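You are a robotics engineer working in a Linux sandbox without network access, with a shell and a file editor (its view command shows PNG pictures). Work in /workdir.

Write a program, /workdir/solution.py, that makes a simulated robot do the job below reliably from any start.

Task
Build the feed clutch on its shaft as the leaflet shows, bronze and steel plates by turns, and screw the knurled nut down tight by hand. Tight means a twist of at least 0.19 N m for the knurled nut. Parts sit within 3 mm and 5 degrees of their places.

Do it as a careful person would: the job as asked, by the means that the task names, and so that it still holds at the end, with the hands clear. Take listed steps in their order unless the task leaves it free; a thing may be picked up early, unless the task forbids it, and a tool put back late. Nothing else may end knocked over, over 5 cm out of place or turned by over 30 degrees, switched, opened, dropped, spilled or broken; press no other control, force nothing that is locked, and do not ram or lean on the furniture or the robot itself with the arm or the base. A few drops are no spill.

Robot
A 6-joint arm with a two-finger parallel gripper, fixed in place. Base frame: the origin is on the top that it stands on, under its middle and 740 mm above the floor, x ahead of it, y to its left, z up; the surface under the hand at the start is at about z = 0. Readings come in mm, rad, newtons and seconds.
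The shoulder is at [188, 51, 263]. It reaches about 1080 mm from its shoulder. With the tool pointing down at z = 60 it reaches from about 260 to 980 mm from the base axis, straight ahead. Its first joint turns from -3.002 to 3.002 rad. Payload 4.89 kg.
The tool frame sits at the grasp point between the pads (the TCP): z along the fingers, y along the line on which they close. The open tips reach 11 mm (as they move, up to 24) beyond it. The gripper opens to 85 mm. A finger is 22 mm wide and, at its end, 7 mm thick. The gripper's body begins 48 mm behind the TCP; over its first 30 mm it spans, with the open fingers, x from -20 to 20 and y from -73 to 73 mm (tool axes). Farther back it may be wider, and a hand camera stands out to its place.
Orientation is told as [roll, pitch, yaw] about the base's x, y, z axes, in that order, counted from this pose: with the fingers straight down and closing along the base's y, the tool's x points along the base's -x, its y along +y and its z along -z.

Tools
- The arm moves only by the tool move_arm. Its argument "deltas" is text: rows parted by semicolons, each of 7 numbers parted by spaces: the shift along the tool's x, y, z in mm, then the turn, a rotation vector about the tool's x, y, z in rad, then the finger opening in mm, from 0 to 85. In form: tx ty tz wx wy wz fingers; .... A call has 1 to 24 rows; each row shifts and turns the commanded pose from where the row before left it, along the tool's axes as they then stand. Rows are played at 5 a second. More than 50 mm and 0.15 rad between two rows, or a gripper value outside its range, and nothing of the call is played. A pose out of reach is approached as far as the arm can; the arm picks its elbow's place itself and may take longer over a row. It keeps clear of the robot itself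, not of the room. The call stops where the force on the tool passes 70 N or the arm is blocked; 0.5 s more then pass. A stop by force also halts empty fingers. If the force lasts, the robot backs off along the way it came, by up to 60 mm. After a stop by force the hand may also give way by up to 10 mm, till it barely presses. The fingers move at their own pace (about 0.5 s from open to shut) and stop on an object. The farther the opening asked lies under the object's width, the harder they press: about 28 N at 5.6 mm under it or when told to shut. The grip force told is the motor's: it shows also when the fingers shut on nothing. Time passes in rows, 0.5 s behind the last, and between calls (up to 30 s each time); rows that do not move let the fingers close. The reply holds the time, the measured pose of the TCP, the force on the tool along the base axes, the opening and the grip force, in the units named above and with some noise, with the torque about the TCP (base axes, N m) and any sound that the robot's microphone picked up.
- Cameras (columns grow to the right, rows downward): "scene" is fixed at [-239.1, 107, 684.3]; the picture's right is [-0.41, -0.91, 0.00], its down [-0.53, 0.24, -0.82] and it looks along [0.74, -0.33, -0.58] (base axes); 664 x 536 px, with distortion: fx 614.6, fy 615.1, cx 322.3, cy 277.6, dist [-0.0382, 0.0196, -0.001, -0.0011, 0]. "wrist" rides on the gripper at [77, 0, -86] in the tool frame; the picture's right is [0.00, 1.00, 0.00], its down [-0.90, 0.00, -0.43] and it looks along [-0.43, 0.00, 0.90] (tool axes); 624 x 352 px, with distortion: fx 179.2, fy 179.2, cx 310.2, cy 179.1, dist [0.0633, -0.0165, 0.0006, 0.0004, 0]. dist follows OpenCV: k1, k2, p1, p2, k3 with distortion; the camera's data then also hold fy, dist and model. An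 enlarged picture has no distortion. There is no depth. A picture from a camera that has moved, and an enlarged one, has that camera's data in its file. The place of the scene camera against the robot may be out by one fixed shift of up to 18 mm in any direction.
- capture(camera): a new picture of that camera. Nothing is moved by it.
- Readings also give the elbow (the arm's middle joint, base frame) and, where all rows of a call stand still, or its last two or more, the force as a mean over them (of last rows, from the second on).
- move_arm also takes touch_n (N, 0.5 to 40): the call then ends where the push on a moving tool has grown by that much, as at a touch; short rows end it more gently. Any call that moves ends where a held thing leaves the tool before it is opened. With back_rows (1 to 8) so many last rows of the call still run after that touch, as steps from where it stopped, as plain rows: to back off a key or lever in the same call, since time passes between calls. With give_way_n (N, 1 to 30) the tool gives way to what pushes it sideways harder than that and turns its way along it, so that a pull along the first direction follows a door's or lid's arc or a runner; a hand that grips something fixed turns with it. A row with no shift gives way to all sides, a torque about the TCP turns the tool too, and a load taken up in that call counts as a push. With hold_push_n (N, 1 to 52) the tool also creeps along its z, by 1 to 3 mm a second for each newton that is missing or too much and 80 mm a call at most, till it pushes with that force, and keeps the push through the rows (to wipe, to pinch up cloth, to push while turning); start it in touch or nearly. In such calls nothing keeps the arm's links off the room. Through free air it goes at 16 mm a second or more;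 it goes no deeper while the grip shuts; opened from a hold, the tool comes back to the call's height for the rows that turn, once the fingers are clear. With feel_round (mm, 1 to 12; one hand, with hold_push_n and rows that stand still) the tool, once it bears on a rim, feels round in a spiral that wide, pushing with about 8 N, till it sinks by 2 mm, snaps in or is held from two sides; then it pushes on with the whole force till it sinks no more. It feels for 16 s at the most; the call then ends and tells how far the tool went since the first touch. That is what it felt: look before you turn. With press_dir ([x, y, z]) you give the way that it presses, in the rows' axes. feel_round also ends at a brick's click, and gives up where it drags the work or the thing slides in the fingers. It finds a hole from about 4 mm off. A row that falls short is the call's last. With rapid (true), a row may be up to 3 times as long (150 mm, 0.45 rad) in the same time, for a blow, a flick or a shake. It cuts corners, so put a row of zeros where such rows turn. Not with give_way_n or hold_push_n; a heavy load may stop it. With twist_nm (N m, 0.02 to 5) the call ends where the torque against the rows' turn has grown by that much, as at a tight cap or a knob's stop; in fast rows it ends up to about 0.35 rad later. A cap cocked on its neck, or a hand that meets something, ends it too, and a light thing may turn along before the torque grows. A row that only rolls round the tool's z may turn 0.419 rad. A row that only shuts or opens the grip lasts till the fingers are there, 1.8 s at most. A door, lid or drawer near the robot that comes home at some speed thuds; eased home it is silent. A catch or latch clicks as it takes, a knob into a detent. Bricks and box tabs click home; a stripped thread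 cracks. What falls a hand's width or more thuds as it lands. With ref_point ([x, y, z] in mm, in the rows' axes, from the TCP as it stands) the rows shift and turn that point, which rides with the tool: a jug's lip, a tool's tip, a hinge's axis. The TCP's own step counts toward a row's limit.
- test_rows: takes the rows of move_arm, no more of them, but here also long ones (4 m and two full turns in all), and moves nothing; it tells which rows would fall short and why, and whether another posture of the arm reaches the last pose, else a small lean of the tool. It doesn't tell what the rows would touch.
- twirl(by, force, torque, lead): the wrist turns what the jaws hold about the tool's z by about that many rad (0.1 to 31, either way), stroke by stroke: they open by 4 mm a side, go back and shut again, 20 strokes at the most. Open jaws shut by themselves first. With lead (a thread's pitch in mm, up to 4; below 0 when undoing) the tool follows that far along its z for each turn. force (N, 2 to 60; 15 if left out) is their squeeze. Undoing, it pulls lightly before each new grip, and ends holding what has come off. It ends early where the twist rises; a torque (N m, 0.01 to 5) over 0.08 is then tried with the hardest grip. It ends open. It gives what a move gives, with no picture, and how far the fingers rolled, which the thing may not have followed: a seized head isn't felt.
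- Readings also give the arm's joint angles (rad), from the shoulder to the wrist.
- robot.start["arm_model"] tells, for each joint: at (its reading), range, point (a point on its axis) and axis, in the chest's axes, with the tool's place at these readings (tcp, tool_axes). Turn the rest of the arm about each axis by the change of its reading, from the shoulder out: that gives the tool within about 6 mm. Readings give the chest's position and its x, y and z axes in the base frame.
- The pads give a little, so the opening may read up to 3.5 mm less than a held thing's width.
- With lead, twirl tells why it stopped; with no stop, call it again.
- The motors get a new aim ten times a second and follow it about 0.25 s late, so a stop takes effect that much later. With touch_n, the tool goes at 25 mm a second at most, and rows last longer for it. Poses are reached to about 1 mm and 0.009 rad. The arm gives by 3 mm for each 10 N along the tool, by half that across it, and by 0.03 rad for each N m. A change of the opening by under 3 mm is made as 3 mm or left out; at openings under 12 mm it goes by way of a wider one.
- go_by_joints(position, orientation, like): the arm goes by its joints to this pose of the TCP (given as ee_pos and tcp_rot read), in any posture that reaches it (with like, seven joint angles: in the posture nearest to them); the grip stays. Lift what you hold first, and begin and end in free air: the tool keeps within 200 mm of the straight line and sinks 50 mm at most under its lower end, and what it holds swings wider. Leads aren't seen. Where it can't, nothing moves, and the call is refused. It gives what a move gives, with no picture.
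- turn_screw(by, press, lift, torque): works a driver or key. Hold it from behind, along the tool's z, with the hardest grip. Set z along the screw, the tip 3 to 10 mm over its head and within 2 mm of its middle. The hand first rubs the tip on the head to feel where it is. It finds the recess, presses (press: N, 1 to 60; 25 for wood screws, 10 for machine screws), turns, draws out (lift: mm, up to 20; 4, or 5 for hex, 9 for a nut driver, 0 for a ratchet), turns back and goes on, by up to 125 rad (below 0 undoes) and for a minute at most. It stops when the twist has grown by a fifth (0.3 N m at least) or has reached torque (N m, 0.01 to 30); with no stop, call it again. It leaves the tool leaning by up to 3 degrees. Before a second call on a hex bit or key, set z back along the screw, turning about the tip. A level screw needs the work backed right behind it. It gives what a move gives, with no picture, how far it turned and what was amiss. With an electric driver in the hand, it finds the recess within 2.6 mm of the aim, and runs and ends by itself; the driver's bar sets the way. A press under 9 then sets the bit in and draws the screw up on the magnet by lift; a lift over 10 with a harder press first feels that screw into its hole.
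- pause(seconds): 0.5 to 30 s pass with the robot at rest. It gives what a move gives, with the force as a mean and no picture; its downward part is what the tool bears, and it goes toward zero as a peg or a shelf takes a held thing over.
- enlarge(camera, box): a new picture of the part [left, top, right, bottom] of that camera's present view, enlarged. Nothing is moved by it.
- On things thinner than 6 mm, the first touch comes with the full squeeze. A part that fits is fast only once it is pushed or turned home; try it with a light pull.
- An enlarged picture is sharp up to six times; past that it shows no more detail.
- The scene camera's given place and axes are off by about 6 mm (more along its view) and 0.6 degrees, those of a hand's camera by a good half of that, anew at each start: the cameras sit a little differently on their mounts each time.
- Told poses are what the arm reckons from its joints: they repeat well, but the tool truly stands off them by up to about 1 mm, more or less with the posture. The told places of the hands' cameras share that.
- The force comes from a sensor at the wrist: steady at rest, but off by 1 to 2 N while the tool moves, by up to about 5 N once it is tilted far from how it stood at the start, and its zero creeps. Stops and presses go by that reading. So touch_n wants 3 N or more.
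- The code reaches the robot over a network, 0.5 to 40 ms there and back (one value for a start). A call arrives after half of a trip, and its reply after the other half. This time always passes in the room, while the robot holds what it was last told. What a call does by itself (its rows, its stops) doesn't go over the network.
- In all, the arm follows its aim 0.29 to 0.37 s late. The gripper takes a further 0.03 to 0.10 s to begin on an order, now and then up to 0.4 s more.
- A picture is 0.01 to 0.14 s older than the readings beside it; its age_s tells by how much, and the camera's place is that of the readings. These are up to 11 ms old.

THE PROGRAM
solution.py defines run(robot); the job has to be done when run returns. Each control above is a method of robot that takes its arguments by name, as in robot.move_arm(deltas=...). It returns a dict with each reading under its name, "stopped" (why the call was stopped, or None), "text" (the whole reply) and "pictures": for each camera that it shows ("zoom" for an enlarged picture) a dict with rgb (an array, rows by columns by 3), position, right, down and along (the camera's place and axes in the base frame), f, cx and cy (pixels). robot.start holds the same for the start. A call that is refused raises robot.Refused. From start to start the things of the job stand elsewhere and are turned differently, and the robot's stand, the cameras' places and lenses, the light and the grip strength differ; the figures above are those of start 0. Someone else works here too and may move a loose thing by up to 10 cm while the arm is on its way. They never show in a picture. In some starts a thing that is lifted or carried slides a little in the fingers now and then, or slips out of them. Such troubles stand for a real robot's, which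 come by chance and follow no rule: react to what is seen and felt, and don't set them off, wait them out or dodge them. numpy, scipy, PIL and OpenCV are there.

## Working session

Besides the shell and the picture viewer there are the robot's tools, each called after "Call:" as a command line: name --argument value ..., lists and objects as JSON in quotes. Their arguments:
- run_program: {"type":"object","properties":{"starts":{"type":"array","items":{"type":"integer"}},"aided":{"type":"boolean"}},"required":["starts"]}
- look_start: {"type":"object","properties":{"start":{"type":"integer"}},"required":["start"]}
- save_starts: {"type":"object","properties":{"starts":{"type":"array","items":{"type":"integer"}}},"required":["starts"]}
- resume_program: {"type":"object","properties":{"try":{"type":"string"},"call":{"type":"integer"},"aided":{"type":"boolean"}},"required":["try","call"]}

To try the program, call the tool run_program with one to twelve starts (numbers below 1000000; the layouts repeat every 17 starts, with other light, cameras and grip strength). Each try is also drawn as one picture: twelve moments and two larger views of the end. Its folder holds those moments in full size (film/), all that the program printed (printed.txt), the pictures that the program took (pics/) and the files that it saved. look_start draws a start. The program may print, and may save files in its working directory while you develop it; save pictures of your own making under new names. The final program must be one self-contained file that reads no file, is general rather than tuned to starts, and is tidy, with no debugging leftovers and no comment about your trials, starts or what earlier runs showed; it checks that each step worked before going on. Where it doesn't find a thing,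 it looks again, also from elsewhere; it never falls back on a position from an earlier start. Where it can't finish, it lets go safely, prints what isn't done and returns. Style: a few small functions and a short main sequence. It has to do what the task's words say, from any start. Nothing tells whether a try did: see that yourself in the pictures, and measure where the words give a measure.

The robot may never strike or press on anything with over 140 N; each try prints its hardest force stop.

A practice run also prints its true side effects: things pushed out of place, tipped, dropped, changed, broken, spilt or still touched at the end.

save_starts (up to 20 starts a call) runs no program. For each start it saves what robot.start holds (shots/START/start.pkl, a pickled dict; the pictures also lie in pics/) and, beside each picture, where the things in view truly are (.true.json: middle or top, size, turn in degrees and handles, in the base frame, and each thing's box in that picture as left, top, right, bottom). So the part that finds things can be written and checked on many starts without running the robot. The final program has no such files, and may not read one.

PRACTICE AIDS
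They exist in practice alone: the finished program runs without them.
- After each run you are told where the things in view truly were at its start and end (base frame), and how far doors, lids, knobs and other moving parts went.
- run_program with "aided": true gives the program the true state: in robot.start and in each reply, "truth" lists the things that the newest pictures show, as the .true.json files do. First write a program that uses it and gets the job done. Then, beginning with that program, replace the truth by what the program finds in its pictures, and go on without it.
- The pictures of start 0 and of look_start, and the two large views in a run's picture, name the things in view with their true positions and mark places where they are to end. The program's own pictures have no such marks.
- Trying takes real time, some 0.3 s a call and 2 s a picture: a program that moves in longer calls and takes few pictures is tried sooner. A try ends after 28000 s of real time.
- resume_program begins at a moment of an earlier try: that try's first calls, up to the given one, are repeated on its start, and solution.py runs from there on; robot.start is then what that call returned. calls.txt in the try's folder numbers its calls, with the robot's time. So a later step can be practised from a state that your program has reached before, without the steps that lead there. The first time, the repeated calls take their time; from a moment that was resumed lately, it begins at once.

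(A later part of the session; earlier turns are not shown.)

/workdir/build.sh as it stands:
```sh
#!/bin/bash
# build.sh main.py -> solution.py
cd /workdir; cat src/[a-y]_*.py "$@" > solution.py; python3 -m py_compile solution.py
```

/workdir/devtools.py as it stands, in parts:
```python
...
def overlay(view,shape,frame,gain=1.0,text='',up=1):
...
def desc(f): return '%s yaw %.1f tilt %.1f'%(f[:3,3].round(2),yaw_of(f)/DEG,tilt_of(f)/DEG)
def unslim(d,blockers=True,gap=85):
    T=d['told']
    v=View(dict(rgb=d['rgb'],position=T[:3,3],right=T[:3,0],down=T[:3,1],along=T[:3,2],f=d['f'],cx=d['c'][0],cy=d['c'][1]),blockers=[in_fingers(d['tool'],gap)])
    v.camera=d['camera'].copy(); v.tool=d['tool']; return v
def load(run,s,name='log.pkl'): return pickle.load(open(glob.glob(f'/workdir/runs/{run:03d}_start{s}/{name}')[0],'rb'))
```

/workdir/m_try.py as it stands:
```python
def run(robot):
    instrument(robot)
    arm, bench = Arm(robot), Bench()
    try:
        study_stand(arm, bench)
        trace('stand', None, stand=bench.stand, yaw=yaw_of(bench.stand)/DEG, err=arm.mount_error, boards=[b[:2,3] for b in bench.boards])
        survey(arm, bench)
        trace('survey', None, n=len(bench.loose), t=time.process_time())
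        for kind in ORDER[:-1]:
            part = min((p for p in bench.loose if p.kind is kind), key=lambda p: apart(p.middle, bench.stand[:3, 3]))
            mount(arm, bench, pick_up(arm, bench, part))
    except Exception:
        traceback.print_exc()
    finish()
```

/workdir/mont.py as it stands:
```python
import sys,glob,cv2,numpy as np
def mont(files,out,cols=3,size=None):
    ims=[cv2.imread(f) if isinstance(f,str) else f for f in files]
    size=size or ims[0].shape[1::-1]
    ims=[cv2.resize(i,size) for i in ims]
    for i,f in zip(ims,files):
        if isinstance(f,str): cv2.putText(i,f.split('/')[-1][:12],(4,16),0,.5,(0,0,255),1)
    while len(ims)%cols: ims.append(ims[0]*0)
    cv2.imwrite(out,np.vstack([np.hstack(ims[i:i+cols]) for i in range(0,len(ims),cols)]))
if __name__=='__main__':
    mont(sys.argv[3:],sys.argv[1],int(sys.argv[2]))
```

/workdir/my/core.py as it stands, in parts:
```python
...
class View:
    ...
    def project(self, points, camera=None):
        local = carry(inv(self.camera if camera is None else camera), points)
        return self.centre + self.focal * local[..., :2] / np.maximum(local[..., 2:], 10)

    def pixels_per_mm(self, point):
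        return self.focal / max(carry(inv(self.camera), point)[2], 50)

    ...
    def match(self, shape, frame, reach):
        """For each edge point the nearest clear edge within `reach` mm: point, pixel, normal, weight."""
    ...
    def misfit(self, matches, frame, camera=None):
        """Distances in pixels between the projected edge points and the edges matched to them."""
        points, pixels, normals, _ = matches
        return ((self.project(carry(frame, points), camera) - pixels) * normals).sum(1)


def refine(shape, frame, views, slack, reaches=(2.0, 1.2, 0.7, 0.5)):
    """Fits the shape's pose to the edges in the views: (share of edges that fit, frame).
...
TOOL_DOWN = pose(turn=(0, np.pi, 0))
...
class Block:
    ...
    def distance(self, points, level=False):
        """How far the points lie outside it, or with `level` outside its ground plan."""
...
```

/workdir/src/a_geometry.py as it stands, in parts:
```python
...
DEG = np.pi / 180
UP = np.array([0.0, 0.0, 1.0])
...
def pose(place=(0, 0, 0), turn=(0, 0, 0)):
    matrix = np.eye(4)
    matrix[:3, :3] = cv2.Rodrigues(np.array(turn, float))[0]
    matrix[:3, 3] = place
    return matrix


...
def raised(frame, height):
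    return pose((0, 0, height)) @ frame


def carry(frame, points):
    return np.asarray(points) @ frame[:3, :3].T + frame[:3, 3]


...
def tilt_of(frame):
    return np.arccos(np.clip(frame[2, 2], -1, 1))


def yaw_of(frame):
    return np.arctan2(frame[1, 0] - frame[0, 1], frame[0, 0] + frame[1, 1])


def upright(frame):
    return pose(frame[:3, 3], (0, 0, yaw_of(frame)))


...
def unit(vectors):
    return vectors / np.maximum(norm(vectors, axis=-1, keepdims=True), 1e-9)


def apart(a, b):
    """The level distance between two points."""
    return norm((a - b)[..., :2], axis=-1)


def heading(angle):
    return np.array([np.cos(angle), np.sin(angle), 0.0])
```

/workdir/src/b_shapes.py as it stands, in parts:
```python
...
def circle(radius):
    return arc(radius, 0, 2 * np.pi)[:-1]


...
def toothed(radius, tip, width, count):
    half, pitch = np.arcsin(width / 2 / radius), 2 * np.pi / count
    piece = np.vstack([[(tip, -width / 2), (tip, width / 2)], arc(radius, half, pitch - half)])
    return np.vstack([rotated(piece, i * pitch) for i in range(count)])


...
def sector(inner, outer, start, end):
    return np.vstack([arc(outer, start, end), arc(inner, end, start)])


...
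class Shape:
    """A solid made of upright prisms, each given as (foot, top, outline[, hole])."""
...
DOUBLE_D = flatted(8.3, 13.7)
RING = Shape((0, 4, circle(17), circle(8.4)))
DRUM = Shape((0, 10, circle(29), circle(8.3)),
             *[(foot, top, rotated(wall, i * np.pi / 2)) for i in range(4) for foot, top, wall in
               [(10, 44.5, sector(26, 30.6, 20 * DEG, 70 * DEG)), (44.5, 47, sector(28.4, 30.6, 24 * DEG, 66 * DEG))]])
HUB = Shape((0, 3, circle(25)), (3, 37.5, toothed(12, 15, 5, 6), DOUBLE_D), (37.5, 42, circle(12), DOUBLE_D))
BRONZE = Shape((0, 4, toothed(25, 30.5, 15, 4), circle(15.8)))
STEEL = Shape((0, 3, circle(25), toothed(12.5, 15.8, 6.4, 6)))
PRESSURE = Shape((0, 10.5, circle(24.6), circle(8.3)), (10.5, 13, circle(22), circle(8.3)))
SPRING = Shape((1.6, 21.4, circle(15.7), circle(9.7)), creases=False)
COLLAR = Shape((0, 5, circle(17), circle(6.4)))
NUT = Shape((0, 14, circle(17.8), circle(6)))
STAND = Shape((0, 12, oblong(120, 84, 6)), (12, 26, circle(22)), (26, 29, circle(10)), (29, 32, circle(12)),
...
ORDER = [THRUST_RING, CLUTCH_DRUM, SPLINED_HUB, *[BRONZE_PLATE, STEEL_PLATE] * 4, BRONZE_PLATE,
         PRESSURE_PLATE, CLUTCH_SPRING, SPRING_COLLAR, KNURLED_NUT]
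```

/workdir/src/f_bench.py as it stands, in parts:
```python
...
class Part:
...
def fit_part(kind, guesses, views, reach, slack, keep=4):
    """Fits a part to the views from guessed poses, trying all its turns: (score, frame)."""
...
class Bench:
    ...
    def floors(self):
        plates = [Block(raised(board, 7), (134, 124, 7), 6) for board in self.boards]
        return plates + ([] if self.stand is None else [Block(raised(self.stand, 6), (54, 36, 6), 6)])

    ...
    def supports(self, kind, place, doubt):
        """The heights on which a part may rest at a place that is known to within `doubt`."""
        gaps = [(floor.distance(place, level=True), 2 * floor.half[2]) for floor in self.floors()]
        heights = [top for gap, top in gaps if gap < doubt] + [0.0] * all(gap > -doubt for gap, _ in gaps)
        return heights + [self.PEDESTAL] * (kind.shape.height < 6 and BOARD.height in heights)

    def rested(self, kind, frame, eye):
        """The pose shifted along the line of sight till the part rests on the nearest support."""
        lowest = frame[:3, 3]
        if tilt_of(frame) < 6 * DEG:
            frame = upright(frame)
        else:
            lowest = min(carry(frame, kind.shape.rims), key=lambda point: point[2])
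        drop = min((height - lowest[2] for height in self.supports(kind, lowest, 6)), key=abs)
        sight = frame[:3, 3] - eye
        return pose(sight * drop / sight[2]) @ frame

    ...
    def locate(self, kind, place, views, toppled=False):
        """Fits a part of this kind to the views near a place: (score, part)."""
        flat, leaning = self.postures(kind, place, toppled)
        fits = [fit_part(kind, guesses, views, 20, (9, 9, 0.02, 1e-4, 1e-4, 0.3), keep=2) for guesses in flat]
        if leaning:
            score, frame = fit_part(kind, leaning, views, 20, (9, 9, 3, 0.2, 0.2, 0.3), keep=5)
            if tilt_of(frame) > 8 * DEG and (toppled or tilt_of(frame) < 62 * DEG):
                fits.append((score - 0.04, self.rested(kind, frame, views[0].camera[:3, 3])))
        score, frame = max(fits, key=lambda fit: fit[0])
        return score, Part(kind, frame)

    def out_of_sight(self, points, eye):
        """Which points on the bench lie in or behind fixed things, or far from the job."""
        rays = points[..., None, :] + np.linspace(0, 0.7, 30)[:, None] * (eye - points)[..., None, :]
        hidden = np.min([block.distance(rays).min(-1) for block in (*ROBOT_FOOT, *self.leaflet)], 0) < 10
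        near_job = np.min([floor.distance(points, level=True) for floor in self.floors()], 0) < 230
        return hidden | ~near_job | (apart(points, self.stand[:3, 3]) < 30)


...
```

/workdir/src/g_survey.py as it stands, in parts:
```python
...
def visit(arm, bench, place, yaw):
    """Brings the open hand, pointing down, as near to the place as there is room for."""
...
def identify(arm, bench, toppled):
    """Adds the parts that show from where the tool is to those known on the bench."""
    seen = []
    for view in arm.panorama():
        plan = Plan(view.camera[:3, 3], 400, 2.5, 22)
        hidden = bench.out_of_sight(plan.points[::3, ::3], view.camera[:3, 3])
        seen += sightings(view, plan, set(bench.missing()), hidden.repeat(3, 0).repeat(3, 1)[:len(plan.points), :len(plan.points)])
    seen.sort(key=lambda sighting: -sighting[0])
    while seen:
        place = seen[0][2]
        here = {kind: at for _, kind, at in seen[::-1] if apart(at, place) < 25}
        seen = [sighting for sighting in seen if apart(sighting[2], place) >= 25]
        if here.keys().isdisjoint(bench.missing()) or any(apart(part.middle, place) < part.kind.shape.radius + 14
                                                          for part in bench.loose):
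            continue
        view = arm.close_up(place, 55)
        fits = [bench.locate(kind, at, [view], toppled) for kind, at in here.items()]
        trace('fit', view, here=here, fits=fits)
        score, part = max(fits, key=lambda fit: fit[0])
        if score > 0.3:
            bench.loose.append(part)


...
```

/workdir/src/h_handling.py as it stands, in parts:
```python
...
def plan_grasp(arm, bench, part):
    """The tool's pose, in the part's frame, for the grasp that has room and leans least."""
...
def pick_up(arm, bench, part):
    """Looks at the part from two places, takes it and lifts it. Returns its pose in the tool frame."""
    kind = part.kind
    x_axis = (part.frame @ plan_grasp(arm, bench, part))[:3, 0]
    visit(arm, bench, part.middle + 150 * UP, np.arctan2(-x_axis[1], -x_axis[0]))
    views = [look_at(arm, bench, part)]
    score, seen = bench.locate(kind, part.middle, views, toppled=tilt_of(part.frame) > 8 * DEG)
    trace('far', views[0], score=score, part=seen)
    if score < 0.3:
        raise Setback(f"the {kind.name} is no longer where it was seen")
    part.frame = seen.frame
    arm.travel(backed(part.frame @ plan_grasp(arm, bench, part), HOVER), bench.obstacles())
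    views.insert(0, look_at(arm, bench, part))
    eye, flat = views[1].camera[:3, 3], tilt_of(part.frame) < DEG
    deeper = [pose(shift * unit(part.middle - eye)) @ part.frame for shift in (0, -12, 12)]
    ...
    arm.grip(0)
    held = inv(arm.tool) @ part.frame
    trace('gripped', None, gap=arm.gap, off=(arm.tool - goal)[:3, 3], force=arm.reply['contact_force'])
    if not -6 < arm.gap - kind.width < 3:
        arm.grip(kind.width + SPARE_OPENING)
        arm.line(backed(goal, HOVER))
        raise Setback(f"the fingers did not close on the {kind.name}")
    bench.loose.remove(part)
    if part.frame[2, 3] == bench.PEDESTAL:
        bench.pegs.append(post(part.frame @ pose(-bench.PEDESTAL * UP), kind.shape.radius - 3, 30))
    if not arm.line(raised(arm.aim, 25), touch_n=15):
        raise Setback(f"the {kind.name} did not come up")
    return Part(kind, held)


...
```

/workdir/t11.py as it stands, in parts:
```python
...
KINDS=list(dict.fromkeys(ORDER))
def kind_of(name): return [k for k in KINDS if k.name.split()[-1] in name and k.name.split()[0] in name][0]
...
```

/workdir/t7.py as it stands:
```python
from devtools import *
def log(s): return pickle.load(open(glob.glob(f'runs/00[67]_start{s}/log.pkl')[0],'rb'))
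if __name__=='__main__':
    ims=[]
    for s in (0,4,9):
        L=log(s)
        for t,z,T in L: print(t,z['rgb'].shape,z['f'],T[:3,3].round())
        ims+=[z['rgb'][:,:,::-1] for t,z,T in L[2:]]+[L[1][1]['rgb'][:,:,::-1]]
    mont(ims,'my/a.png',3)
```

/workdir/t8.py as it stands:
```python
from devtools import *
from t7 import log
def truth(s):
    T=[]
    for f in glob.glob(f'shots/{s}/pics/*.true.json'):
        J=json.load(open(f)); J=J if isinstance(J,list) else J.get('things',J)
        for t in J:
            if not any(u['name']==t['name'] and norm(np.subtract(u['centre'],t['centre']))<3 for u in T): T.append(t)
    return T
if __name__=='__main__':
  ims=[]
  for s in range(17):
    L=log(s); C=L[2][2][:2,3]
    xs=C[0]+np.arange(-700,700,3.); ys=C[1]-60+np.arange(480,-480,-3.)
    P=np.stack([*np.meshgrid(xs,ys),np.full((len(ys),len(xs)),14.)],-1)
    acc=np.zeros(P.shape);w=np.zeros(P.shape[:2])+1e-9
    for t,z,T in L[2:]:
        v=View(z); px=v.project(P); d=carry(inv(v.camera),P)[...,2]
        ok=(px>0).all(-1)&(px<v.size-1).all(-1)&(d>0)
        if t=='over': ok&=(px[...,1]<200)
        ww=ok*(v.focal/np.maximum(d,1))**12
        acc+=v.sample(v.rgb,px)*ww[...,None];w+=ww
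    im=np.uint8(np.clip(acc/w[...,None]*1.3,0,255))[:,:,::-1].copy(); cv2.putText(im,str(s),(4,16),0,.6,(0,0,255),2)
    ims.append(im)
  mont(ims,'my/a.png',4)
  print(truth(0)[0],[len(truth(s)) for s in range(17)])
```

```bash
cd /workdir && cat > dims.py <<'E'
from devtools import *
from t8 import truth
from t11 import kind_of,KINDS
def residuals(shape,frame,v,reach=0.9):
    pts,px,n,w=m=v.match(shape,frame,reach)
    rad=unit(pts*(1,1,0)); sgn=((v.project(carry(frame,pts+rad*.1))-v.project(carry(frame,pts)))*n).sum(1)*10
    r=-v.misfit(m,frame); ok=(w>.4)&(np.abs(sgn)>.6*v.pixels_per_mm(frame[:3,3]))
    return np.c_[norm(pts[:,:2],axis=1),pts[:,2],r/np.where(ok,sgn,1),w][ok]
def summary(R):
    R=np.vstack(R); keys=np.round(R[:,:2]*[2,2])/2; out=[]
    for k in np.unique(keys,axis=0):
        s=(keys==k).all(1)
        if s.sum()>len(R)*.03: out.append('r%.1f z%.1f: %+.2f±%.2f (%d%%)'%(np.median(R[s,0]),k[1],np.median(R[s,2]),R[s,2].std(),100*s.mean()))
    return '; '.join(out)
if __name__=='__main__':
  R={};Z={}
  for run,s in ((12,6),(12,10),(12,15),(9,0),(13,7)):
    L=load(run,s); T=[(kind_of(u['name']),np.array(u['centre']),u) for u in truth(s) if 'board' not in u['name']]
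    F=[(d,[(a,b,c) for a,b,c in fits]) for d,_,fits in L['fits']] if isinstance(L,dict) else [(d,[(a,*b) for a,b in x['fits']]) for t,d,x,_ in L if t=='fit']
    for d,fits in F:
        sc,name,f=max(fits,key=lambda x:x[0]); k=[k for k in KINDS if k.name==name][0]
        m=[u for kk,c,u in T if kk is k and apart(f[:3,3],c)<12 and u['tilt']<3]
        if not m or sc<.3: continue
        v=unslim(d); z=min((0,14,24),key=lambda z:abs(z-m[0]['foot_top_z'][0]))
        if run==13: print(name,f[2,3],z,end='; ')
        g=upright(f); e=v.camera[:3,3]; g[:3,3]=e+(g[:3,3]-e)*(z-e[2])/(g[2,3]-e[2])
        sc,g=refine(k.shape,g,[v],(9,9,.001,1e-5,1e-5,.2))
        R.setdefault(k,[]).append(residuals(k.shape,g,v))
        Z.setdefault(k,[]).append(refine(k.shape,g,[v],(9,9,9,1e-5,1e-5,.2))[1][2,3]-z)
  print()
  for k in R: print(k.name,len(R[k]),summary(R[k]),'dz',np.percentile(Z[k],[0,50,100]))
E
python3 dims.py
```

```text
knurled nut 3.993061096787695e-05 0; pressure plate 13.999715836699902 14; steel plate 24.000095689171793 24; steel plate 24.000434854629187 24; spring collar 13.999985792105678 24; steel plate 24.000019630837087 24; steel plate 24.00078544927356 24; clutch spring -1.0230079999475843e-06 0; clutch drum 0.0006611804966007806 0; bronze plate 23.999961964729305 24; bronze plate 24.000083862044786 24; bronze plate 23.99987148181375 24; splined hub 14.000277444892761 14; thrust ring 14.000069683848016 24; bronze plate 23.99978106382858 24; bronze plate 24.000050253365558 24; 
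steel plate 20 r12.5 z0.0: +0.17±0.37 (5%); r12.5 z3.0: -0.15±0.13 (12%); r15.9 z0.0: +0.23±0.33 (4%); r15.9 z3.0: -0.20±0.17 (11%); r25.0 z0.0: -0.23±0.25 (17%); r25.0 z3.0: +0.06±0.12 (49%) dz [-0.96  0.5   1.32]
pressure plate 5 r8.3 z13.0: -0.07±0.27 (11%); r22.0 z10.5: +0.24±0.40 (6%); r22.0 z13.0: -0.10±0.38 (27%); r24.6 z0.0: -0.38±0.25 (11%); r24.6 z10.5: -0.02±0.25 (37%) dz [-2.39 -1.52  1.58]
spring collar 5 r6.4 z0.0: -0.01±0.50 (8%); r6.4 z5.0: -0.21±0.12 (20%); r17.0 z0.0: -0.39±0.37 (11%); r17.0 z5.0: -0.03±0.19 (56%) dz [-3.71 -2.21 -0.25]
clutch spring 4 r9.7 z1.5: -0.09±0.32 (12%); r9.7 z21.5: -0.21±0.46 (11%); r15.7 z1.5: -0.10±0.33 (28%); r15.7 z21.5: -0.07±0.30 (28%) dz [-8.87 -6.12 -2.21]
bronze plate 25 r15.8 z0.0: +0.22±0.44 (11%); r15.8 z4.0: +0.05±0.11 (32%); r25.0 z0.0: +0.15±0.35 (10%); r25.0 z4.0: +0.61±0.35 (20%); r30.6 z0.0: -0.34±0.21 (3%); r30.6 z4.0: -0.07±0.15 (10%); r30.9 z4.0: -0.03±0.20 (6%) dz [-1.49  0.33  2.09]
clutch drum 5 r8.3 z0.0: +0.01±0.32 (3%); r8.3 z10.0: -0.10±0.25 (8%); r26.0 z10.0: +0.45±0.26 (6%); r26.0 z44.5: +0.13±0.30 (12%); r28.4 z47.0: +0.06±0.27 (12%); r29.0 z0.0: +0.04±0.46 (6%); r29.0 z10.0: -0.34±0.45 (4%); r30.6 z10.0: +0.27±0.23 (7%); r30.6 z47.0: +0.35±0.17 (15%) dz [1.79 3.16 3.86]
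thrust ring 5 r8.4 z0.0: +0.02±0.43 (12%); r8.4 z4.0: -0.18±0.18 (23%); r17.0 z0.0: -0.35±0.24 (13%); r17.0 z4.0: -0.04±0.24 (48%) dz [-4.43 -2.33  0.01]
splined hub 3 r8.3 z42.0: -0.02±0.42 (7%); r12.0 z3.0: -0.07±0.26 (3%); r12.0 z42.0: -0.03±0.42 (15%); r15.0 z37.5: +0.01±0.32 (5%); r25.0 z0.0: -0.10±0.42 (14%); r25.0 z3.0: +0.08±0.14 (31%) dz [1.04 1.13 1.29]
knurled nut 2 r6.0 z14.0: +0.24±0.34 (17%); r17.8 z0.0: -0.12±0.33 (20%); r17.8 z14.0: +0.13±0.23 (52%) dz [1.86 4.03 6.19]
```

```bash
cd /workdir && python3 - <<'E'
p='src/b_shapes.py'; s=open(p).read()
s=s.replace("circle(17), circle(8.4))","circle(16.9), circle(8.25))").replace("circle(17), circle(6.4))","circle(16.9), circle(6.25))").replace("toothed(12.5, 15.8, 6.4, 6)","toothed(12.4, 15.4, 6.4, 6)")
s=s.replace("toothed(25, 30.5, 15, 4)","toothed(25.6, 30.45, 15, 4)").replace("sector(26, 30.6,","sector(26.3, 30.9,").replace("sector(28.4, 30.6,","sector(28.4, 30.9,")
s=s.replace("circle(17.8), circle(6))","circle(17.9), circle(6.2))").replace("circle(15.7), circle(9.7)","circle(15.6), circle(9.6)")
open(p,'w').write(s)
p='src/f_bench.py'; s=open(p).read()
a=s.index("        fits = [fit_part(kind, guesses"); b=s.index("    def out_of_sight")
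s=s[:a]+'''        fits = [fit_part(kind, guesses, views, 20, (9, 9, 9, 1e-4, 1e-4, 0.3), keep=2) for guesses in flat]
        if leaning:
            score, frame = fit_part(kind, leaning, views, 20, (9, 9, 3, 0.2, 0.2, 0.3), keep=5)
            if tilt_of(frame) > 8 * DEG and (toppled or tilt_of(frame) < 62 * DEG):
                fits.append((score - 0.04, frame))
        score, frame = max(fits, key=lambda fit: fit[0])
        return score, Part(kind, self.rested(kind, frame, views[0].camera[:3, 3]))

'''+s[b:]
open(p,'w').write(s)
p='src/h_handling.py'; s=open(p).read()
s=s.replace('''    x_axis = (part.frame @ plan_grasp(arm, bench, part))[:3, 0]
    visit(arm, bench, part.middle + 150 * UP, np.arctan2(-x_axis[1], -x_axis[0]))
''','''    visit(arm, bench, part.middle + 150 * UP, yaw_of(part.frame @ plan_grasp(arm, bench, part) @ TOOL_DOWN))
''')
open(p,'w').write(s)
E
./build.sh dev_head.py m_try.py
```

```text
(no output)
```

Call:
run_program --starts '[7]'

```text
start 7: the program ran to its end; ended at 57 s after 72 calls; force stops 0; side effects: none; picture: runs/014_start7/film.png
truly, at the start (base frame, mm): thrust ring middle [964.0, -347.0, 26.0], turned -165.0 degrees; clutch drum middle [602.0, -199.0, 24.0], turned -38.0 degrees; splined hub middle [767.0, -401.0, 35.0], turned -131.0 degrees; lugged bronze plate middle [918.0, -173.0, 26.0], turned 179.0 degrees; splined steel plate middle [391.0, -266.0, 26.0], turned -165.0 degrees; lugged bronze plate middle [829.0, -196.0, 26.0], turned -173.0 degrees; splined steel plate middle [299.0, -263.0, 26.0], turned -131.0 degrees; lugged bronze plate middle [740.0, -220.0, 26.0], turned -165.0 degrees; splined steel plate middle [207.0, -259.0, 26.0], turned -97.0 degrees; lugged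 bronze plate middle [941.0, -260.0, 26.0], turned -157.0 degrees; splined steel plate middle [387.0, -356.0, 26.0], turned -63.0 degrees; lugged bronze plate middle [852.0, -283.0, 26.0], turned -149.0 degrees; pressure plate middle [286.0, -445.0, 21.0], turned -12.0 degrees; clutch spring middle [426.0, -174.0, 12.0], turned 58.0 degrees; spring collar middle [384.0, -446.0, 27.0], turned 178.0 degrees; knurled nut middle [324.0, -526.0, 7.0], turned 79.0 degrees
truly, at the end (base frame, mm): thrust ring middle [964.0, -347.0, 26.0], turned -165.0 degrees; clutch drum middle [602.0, -199.0, 24.0], turned -38.0 degrees; splined hub middle [767.0, -401.0, 35.0], turned -131.0 degrees; lugged bronze plate middle [918.0, -173.0, 26.0], turned 179.0 degrees; splined steel plate middle [391.0, -266.0, 26.0], turned -165.0 degrees; lugged bronze plate middle [829.0, -196.0, 26.0], turned -173.0 degrees; lugged bronze plate middle [740.0, -220.0, 26.0], turned -165.0 degrees; lugged bronze plate middle [941.0, -260.0, 26.0], turned -157.0 degrees; lugged bronze plate middle [852.0, -283.0, 26.0], turned -149.0 degrees; pressure plate middle [286.0, -445.0, 21.0], turned -12.0 degrees; clutch spring middle [426.0, -174.0, 12.0], turned 58.0 degrees; spring collar middle [384.0, -446.0, 27.0], turned 178.0 degrees; knurled nut middle [324.0, -526.0, 7.0], turned 79.0 degrees; parts board middle [851.0, -279.0, 14.0], turned -165.0 degrees; leaflet middle [694.0, -580.0, 133.0], turned 180.0 degrees
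Traceback (most recent call last):
  File "solution.py", line 1184, in run
    mount(arm, bench, pick_up(arm, bench, part))
                      ~~~~~~~^^^^^^^^^^^^^^^^^^
  File "solution.py", line 1026, in pick_up
    arm.travel(backed(part.frame @ plan_grasp(arm, bench, part), HOVER), bench.obstacles())
                                   ~~~~~~~~~~^^^^^^^^^^^^^^^^^^
  File "solution.py", line 1006, in plan_grasp
    raise Setback(f"there is no room to take hold of the {kind.name}")
<run_path>.Setback: there is no room to take hold of the thrust ring
```

```bash
cd /workdir && cat runs/014_start7/trace.txt | cut -c1-200 | head -60
```

```text
30 stand stand=[ 569.5 -325.3    0. ] yaw=0.04 err=[ 5.1 -3.2 -3.3] boards=[array([ 849.97, -279.33]), array([ 295.81, -348.07])]
70 survey n=16 t=12.64
72 far score=0.75 part=thrust ring [ 969.5 -350.7   14. ] yaw 0.8 tilt 0.0
```

```bash
cd /workdir && cat > show.py <<'E'
from devtools import *
KINDS={k.name:k for k in ORDER}
def entries(run,s): return load(run,s)
def view_of(d): return unslim(d,gap=d.get('gap',85))
def show(run,s,tags,lo=0,hi=10**6,cols=3,size=None,gain=1.4,raw=False):
    ims=[]
    for tag,d,x,call in load(run,s):
        if tag in tags and lo<=call<=hi and d is not None:
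            v=view_of(d)
            if 'fits' in x: x=dict(zip(('score','part'),max(x['fits'],key=lambda f:f[0])))
            if 'part' in x and x['part'] and not raw: ims.append(overlay(v,KINDS[x['part'][0]].shape,x['part'][1],gain,'%d %s %.2f'%(call,tag,x.get('score',0))))
            else: ims.append(overlay(v,RING,pose((0,0,9999)),gain,'%d %s'%(call,tag)))
    mont(ims[:24],'my/a.png',min(cols,len(ims)),size)
if __name__=='__main__':
    a=sys.argv; o=dict(x.split('=') for x in a[4:])
    c=int(o.get('cols',3))
    show(int(a[1]),int(a[2]),a[3].split(','),int(o.get('lo',0)),int(o.get('hi',1e6)),c,(468,262) if c>3 else None,float(o.get('gain',1.4)),'raw' in o)
E
cat > t17.py <<'E'
from show import *
L=load(14,7); d,x=[(d,x) for t,d,x,c in L if t=='far'][0]; v=view_of(d); e=v.camera[:3,3]; f=x['part'][1]; ims=[]
for z in (14,24):
    g=f.copy(); g[:3,3]=e+(g[:3,3]-e)*(z-e[2])/(g[2,3]-e[2])
    sc,h=refine(RING,g,[v],(9,9,9,1e-4,1e-4,.3)); print(sc,desc(h),e)
    sc,h=refine(RING,g,[v],(9,9,.001,1e-4,1e-4,.3)); print(sc,desc(h))
    ims.append(overlay(v,RING,h,1.3,up=2)[150:550,350:900])
ims.append(overlay(v,RING,pose((0,0,999)),1.3,up=2)[150:550,350:900])
mont(ims,'my/a.png',3)
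E
python3 t17.py
```

```text
0.7474603253030101 [ 968.27 -350.13   16.11] yaw 1.3 tilt 0.0 [ 822.24 -282.64  263.2 ]
0.6965363699021235 [ 969.43 -350.82   14.  ] yaw 2.3 tilt 0.0
0.6893065837171509 [ 962.91 -347.52   24.2 ] yaw 1.0 tilt 0.0 [ 822.24 -282.64  263.2 ]
0.6908481856876827 [ 963.02 -347.57   24.  ] yaw 1.5 tilt 0.0
```

View /workdir/my/a.png

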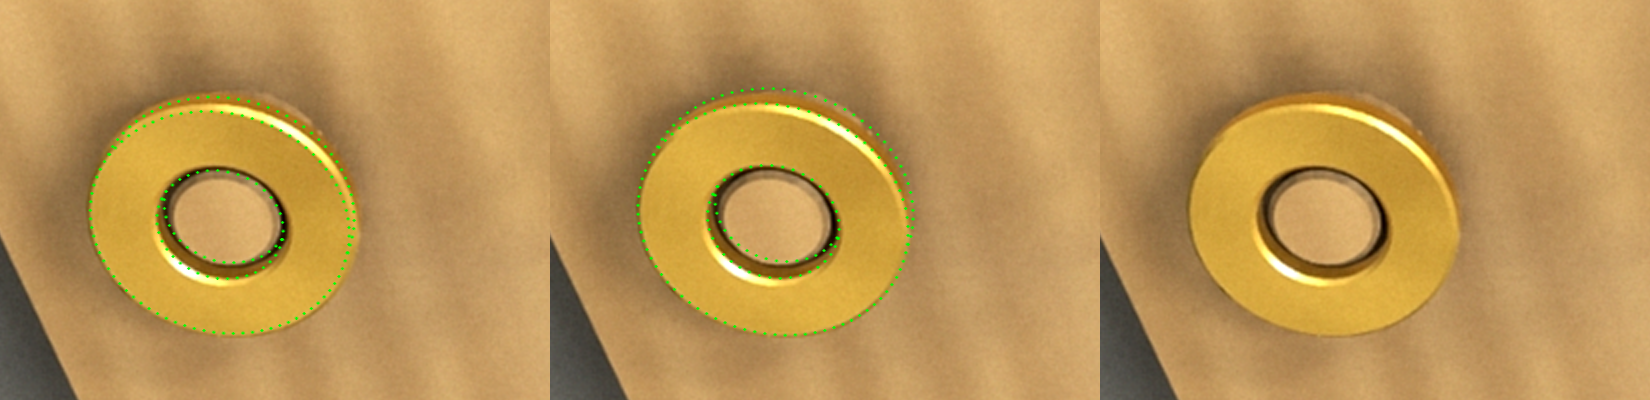

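```bash
cd /workdir && python3 - <<'E'
p='src/b_shapes.py'; s=open(p).read()
s=s.replace("Shape((0, 4, circle(16.9), circle(8.25)))","Shape((0.5, 3.5, circle(17), circle(8.25)), creases=False)").replace("Shape((0, 5, circle(16.9), circle(6.25)))","Shape((0.5, 4.5, circle(17), circle(6.25)), creases=False)")
open(p,'w').write(s)
p='src/f_bench.py'; s=open(p).read()
a=s.index("    def rested("); b=s.index("    def out_of_sight")
s=s[:a]+'''    def rested(self, kind, frame, eye, highest=False):
        """The pose shifted along the line of sight till the part rests on the nearest or the highest support."""
        if tilt_of(frame) < 8 * DEG:
            frame, lowest = upright(frame), frame[:3, 3]
        else:
            lowest, highest = min(carry(frame, kind.shape.rims), key=lambda point: point[2]), False
        drops = np.array(self.supports(kind, lowest, 4)) - lowest[2]
        sight = frame[:3, 3] - eye
        return pose(sight / sight[2] * (max(drops) if highest else min(drops, key=abs))) @ frame

    def postures(self, kind, place, toppled):
        """Poses in which a part may lie about a place: the flat ones and the leaning ones."""
        shape = kind.shape
        turns = np.arange(0, 2 * np.pi / kind.folds, 12 * DEG)[:8] if kind.folds else [0]
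        heights = self.supports(kind, place, 20)
        flat, leaning = [pose((*place[:2], z), (0, 0, turn)) for z in heights for turn in turns], []
        on_edge = any(abs(floor.distance(place, level=True)) < shape.radius + 15 for floor in self.floors())
        tilts = (15, 40, 65, 90, 180) if toppled else (22, 45) if on_edge and shape.height > 6 else ()
        for tilt, way, turn in product(tilts, range(0, 360, 30), turns[:3:2]):
            frame = pose(place, heading(way * DEG) * tilt * DEG) @ pose(-UP * shape.height / 2, (0, 0, turn))
            leaning.append(raised(frame, min(heights) - carry(frame, shape.rims)[:, 2].min()))
        return flat, leaning

    def locate(self, kind, place, view, toppled=False):
        """Fits a part of this kind to one view near a place: (score, part)."""
        flat, leaning = self.postures(kind, place, toppled)
        score, frame = fit_part(kind, flat, [view], 20, (9, 9, 9, 1e-4, 1e-4, 0.3))
        if leaning:
            other, tilted = fit_part(kind, leaning, [view], 20, (9, 9, 3, 0.2, 0.2, 0.3), keep=5)
            if other > score + 0.04 and 8 * DEG < tilt_of(tilted) < (np.pi if toppled else 62 * DEG):
                score, frame = other, tilted
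        return score, Part(kind, self.rested(kind, frame, view.camera[:3, 3], highest=True))

'''+s[b:]
open(p,'w').write(s)
p='src/h_handling.py'; s=open(p).read()
s=s.replace("bench.locate(kind, part.middle, views,","bench.locate(kind, part.middle, views[0],")
s=s.replace("if part.frame[2, 3] == bench.PEDESTAL:","if abs(part.frame[2, 3] - bench.PEDESTAL) < 1:")
open(p,'w').write(s)
p='src/g_survey.py'; s=open(p).read()
s=s.replace("bench.locate(kind, at, [view], toppled)","bench.locate(kind, at, view, toppled)")
open(p,'w').write(s)
E
./build.sh dev_head.py m_try.py
```

```text
(no output)
```

Call:
run_program --starts '[7]'

```text
start 7: the program ran to its end; ended at 394 s after 332 calls; force stops 0; side effects: none; picture: runs/015_start7/film.png
truly, at the start (base frame, mm): thrust ring middle [964.0, -347.0, 26.0], turned -165.0 degrees; clutch drum middle [602.0, -199.0, 24.0], turned -38.0 degrees; splined hub middle [767.0, -401.0, 35.0], turned -131.0 degrees; lugged bronze plate middle [918.0, -173.0, 26.0], turned 179.0 degrees; splined steel plate middle [391.0, -266.0, 26.0], turned -165.0 degrees; lugged bronze plate middle [829.0, -196.0, 26.0], turned -173.0 degrees; splined steel plate middle [299.0, -263.0, 26.0], turned -131.0 degrees; lugged bronze plate middle [740.0, -220.0, 26.0], turned -165.0 degrees; splined steel plate middle [207.0, -259.0, 26.0], turned -97.0 degrees; lugged bronze plate middle [941.0, -260.0, 26.0], turned -157.0 degrees; splined steel plate middle [387.0, -356.0, 26.0], turned -63.0 degrees; lugged bronze plate middle [852.0, -283.0, 26.0], turned -149.0 degrees; pressure plate middle [286.0, -445.0, 21.0], turned -12.0 degrees; clutch spring middle [426.0, -174.0, 12.0], turned 58.0 degrees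; spring collar middle [384.0, -446.0, 27.0], turned 178.0 degrees; knurled nut middle [324.0, -526.0, 7.0], turned 79.0 degrees
truly, at the end (base frame, mm): clutch drum middle [570.0, -325.0, 62.0], turned -88.0 degrees; lugged bronze plate middle [571.0, -325.0, 79.0], turned -178.0 degrees; lugged bronze plate middle [570.0, -326.0, 66.0], turned -178.0 degrees; lugged bronze plate middle [570.0, -326.0, 54.0], turned -180.0 degrees; splined steel plate middle [570.0, -325.0, 76.0], turned -60.0 degrees; lugged bronze plate middle [571.0, -326.0, 73.0], turned -178.0 degrees; lugged bronze plate middle [570.0, -325.0, 60.0], turned -178.0 degrees; pressure plate middle [570.0, -325.0, 96.0], turned 19.0 degrees; clutch spring middle [570.0, -325.0, 114.0], turned 60.0 degrees; spring collar middle [570.0, -326.0, 128.0], turned -154.0 degrees; knurled nut middle [324.0, -526.0, 7.0], turned 79.0 degrees; leaflet middle [694.0, -580.0, 133.0], turned 180.0 degrees; parts board middle [296.0, -348.0, 14.0], turned 178.0 degrees; parts board middle [851.0, -279.0, 14.0], turned -165.0 degrees
```

```bash
cd /workdir && cat runs/015_start7/trace.txt | cut -c1-170 | head -56
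```

```text
30 stand stand=[ 569.5 -325.3    0. ] yaw=179.99 err=[ 4.9 -3.2 -3.1] boards=[array([ 850.14, -279.34]), array([ 295.81, -347.75])]
68 survey n=16 t=14.34
70 far score=0.84 part=thrust ring [ 963.6 -347.5   24. ] yaw -0.6 tilt 0.0
72 near score=0.81 part=thrust ring [ 964.2 -348.2   22.9] yaw -0.7 tilt 0.0
75 gripped gap=32.90 off=[-0.13 -0.07  0.47] force=[0.5, 0.4, 0.0]
78 held score=0.94 part=thrust ring [ 569.2 -325.5  146.6] yaw -14.7 tilt 0.7 expected=[ 569.2 -325.1  146.7]
80 settled off=[-0.25  0.16 -0.41] end=64.50 force=[0.5, 0.3, 0.1]
81 lowered stop=None at=[ 0.06  0.35 32.38] z=64.38 force=[-0.2, 0.7, -0.5]
85 seated score=0.45 part=thrust ring [ 569.4 -325.4   35.8] yaw -14.3 tilt 0.0 off=[-0.06 -0.13  3.79] yaw=0.46
87 far score=0.50 part=clutch drum [ 601.6 -199.4    0. ] yaw 51.8 tilt 0.0
89 near score=0.44 part=clutch drum [ 601.5 -199.3   -0.2] yaw 52.0 tilt 0.0
92 gripped gap=61.40 off=[ 0.17 -0.02 -0.15] force=[-0.2, -0.1, 0.5]
95 held score=0.36 part=clutch drum [ 569.3 -324.3  146.6] yaw -0.5 tilt 0.3 expected=[ 569.9 -324.8  145.6]
98 settled off=[-0.29 -0.14  0.26] end=43.50 force=[0.3, 0.0, -3.1]
99   ! move_arm contact_force: [0.0, -0.2, -3.6] | ft_torque: [0.05, 0.0, 0.0] | finger_gap: 61.4 | stopped in row 2: the force on the tool changed by as much as was aske
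99 lowered stop=stopped in row 2: the force on the tool changed by as much as was asked; the commanded pose now lies on the row's line, as far along as the tool got at=[-
103 seated score=0.44 part=clutch drum [ 569.5 -325.4   38.1] yaw 1.7 tilt 0.0 off=[-0.   -0.09  2.14] yaw=1.70
105 far score=0.60 part=splined hub [ 766.7 -401.    14. ] yaw 49.4 tilt 0.0
107 near score=0.58 part=splined hub [ 766.4 -400.7   15. ] yaw 49.4 tilt 0.0
110 gripped gap=30.00 off=[ 0.16  0.04 -0.27] force=[0.6, 0.4, 0.4]
113 held score=0.61 part=splined hub [ 569.4 -324.5  146.6] yaw 0.1 tilt 1.7 expected=[ 569.7 -325.   145.8]
114 settled off=[ 0.05 -0.09 -0.15] end=60.50 force=[-0.2, 0.4, -1.6]
115   ! move_arm contact_force: [-0.1, 0.2, -2.3] | ft_torque: [-0.02, -0.01, 0.0] | finger_gap: 30.0 | stopped in row 1: the force on the tool changed by as much as was 
115 lowered stop=stopped in row 1: the force on the tool changed by as much as was asked; the commanded pose now lies on the row's line, as far along as the tool got at=[
119 seated score=0.55 part=splined hub [ 569.5 -325.3   48.2] yaw 0.0 tilt 0.0 off=[-0.04 -0.03  2.21] yaw=0.05
121 far score=0.74 part=bronze plate [ 740.1 -219.8   24. ] yaw 14.6 tilt 0.0
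123 near score=0.64 part=bronze plate [ 740.  -220.1   22.4] yaw 14.6 tilt 0.0
126 gripped gap=60.70 off=[ 0.82 -0.42  1.05] force=[0.1, 0.1, 0.2]
129 held score=0.64 part=bronze plate [ 570.2 -324.7  147.5] yaw 1.8 tilt 1.4 expected=[ 569.5 -325.6  146.6]
133 settled off=[-0.85  0.03 -0.32] end=70.50 force=[0.6, 0.3, -0.7]
134   ! move_arm contact_force: [-0.1, 0.3, -1.1] | ft_torque: [-0.03, -0.02, 0.0] | finger_gap: 60.7 | stopped in row 2: the force on the tool changed by as much as was 
134 lowered stop=stopped in row 2: the force on the tool changed by as much as was asked; the commanded pose now lies on the row's line, as far along as the tool got at=[
138 seated score=0.57 part=bronze plate [ 569.6 -325.2   53.2] yaw -0.3 tilt 0.0 off=[0.09 0.11 4.15] yaw=-1.97
140 far score=0.70 part=steel plate [ 387.  -356.4   24. ] yaw -2.6 tilt 0.0
142 near score=0.63 part=steel plate [ 386.8 -356.5   23.4] yaw -3.3 tilt 0.0
145 gripped gap=50.00 off=[-0.01  0.62  0.2 ] force=[0.2, -0.4, -0.1]
148 held score=0.77 part=steel plate [ 569.7 -325.   146.2] yaw 0.1 tilt 1.0 expected=[ 569.9 -325.   146.4]
149 settled off=[0.11 0.38 0.23] end=87.50 force=[0.0, 0.1, -0.3]
150 lowered stop=None at=[ 0.01 -0.   34.53] z=87.53 force=[-0.2, 0.3, -0.3]
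154 seated score=0.61 part=steel plate [ 569.6 -325.2   55.5] yaw -0.2 tilt 0.0 off=[0.06 0.07 2.55] yaw=-0.21
156 far score=0.76 part=bronze plate [ 851.6 -283.7   24. ] yaw 30.6 tilt 0.0
158 near score=0.69 part=bronze plate [ 851.7 -283.8   23.3] yaw 30.6 tilt 0.0
161 gripped gap=60.70 off=[-0.17 -0.45  0.15] force=[-0.2, -0.1, -0.2]
164 held score=0.64 part=bronze plate [ 569.1 -324.8  147.3] yaw 1.8 tilt 0.8 expected=[ 569.4 -325.6  146.7]
165 settled off=[ 0.08 -0.3   0.88] end=71.00 force=[-0.1, 0.1, -0.4]
166   ! move_arm contact_force: [-0.5, 1.1, -1.0] | ft_torque: [-0.02, -0.04, 0.0] | finger_gap: 60.7 | stopped in row 2: the force on the tool changed by as much as was 
166 lowered stop=stopped in row 2: the force on the tool changed by as much as was asked; the commanded pose now lies on the row's line, as far along as the tool got at=[
170 seated score=0.57 part=bronze plate [ 569.6 -325.1   58.6] yaw 1.4 tilt 0.0 off=[0.11 0.14 2.6 ] yaw=-0.32
172 far score=0.71 part=steel plate [ 390.5 -266.2   24. ] yaw 14.9 tilt 0.0
174 near score=0.68 part=steel plate [ 390.4 -266.2   24.2] yaw 14.8 tilt 0.0
177 gripped gap=50.00 off=[ 0.55 -0.23 -0.1 ] force=[-0.1, -0.1, -0.3]
180 held score=0.77 part=steel plate [ 569.5 -326.2  145.6] yaw 0.1 tilt 1.1 expected=[ 569.2 -325.9  146. ]
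182 settled off=[0.06 0.26 0.45] end=87.50 force=[-0.1, 0.0, -1.0]
183   ! move_arm contact_force: [-0.1, 0.1, 0.2] | ft_torque: [0.02, -0.01, 0.03] | finger_gap: 50.0 | stopped in row 2: the force on the tool changed by as much as was a
183 lowered stop=stopped in row 2: the force on the tool changed by as much as was asked; the commanded pose now lies on the row's line, as far along as the tool got at=[
187 seated score=0.61 part=steel plate [ 569.2 -325.3   62.4] yaw 0.3 tilt 0.0 off=[-0.35 -0.02  2.37] yaw=0.21
```

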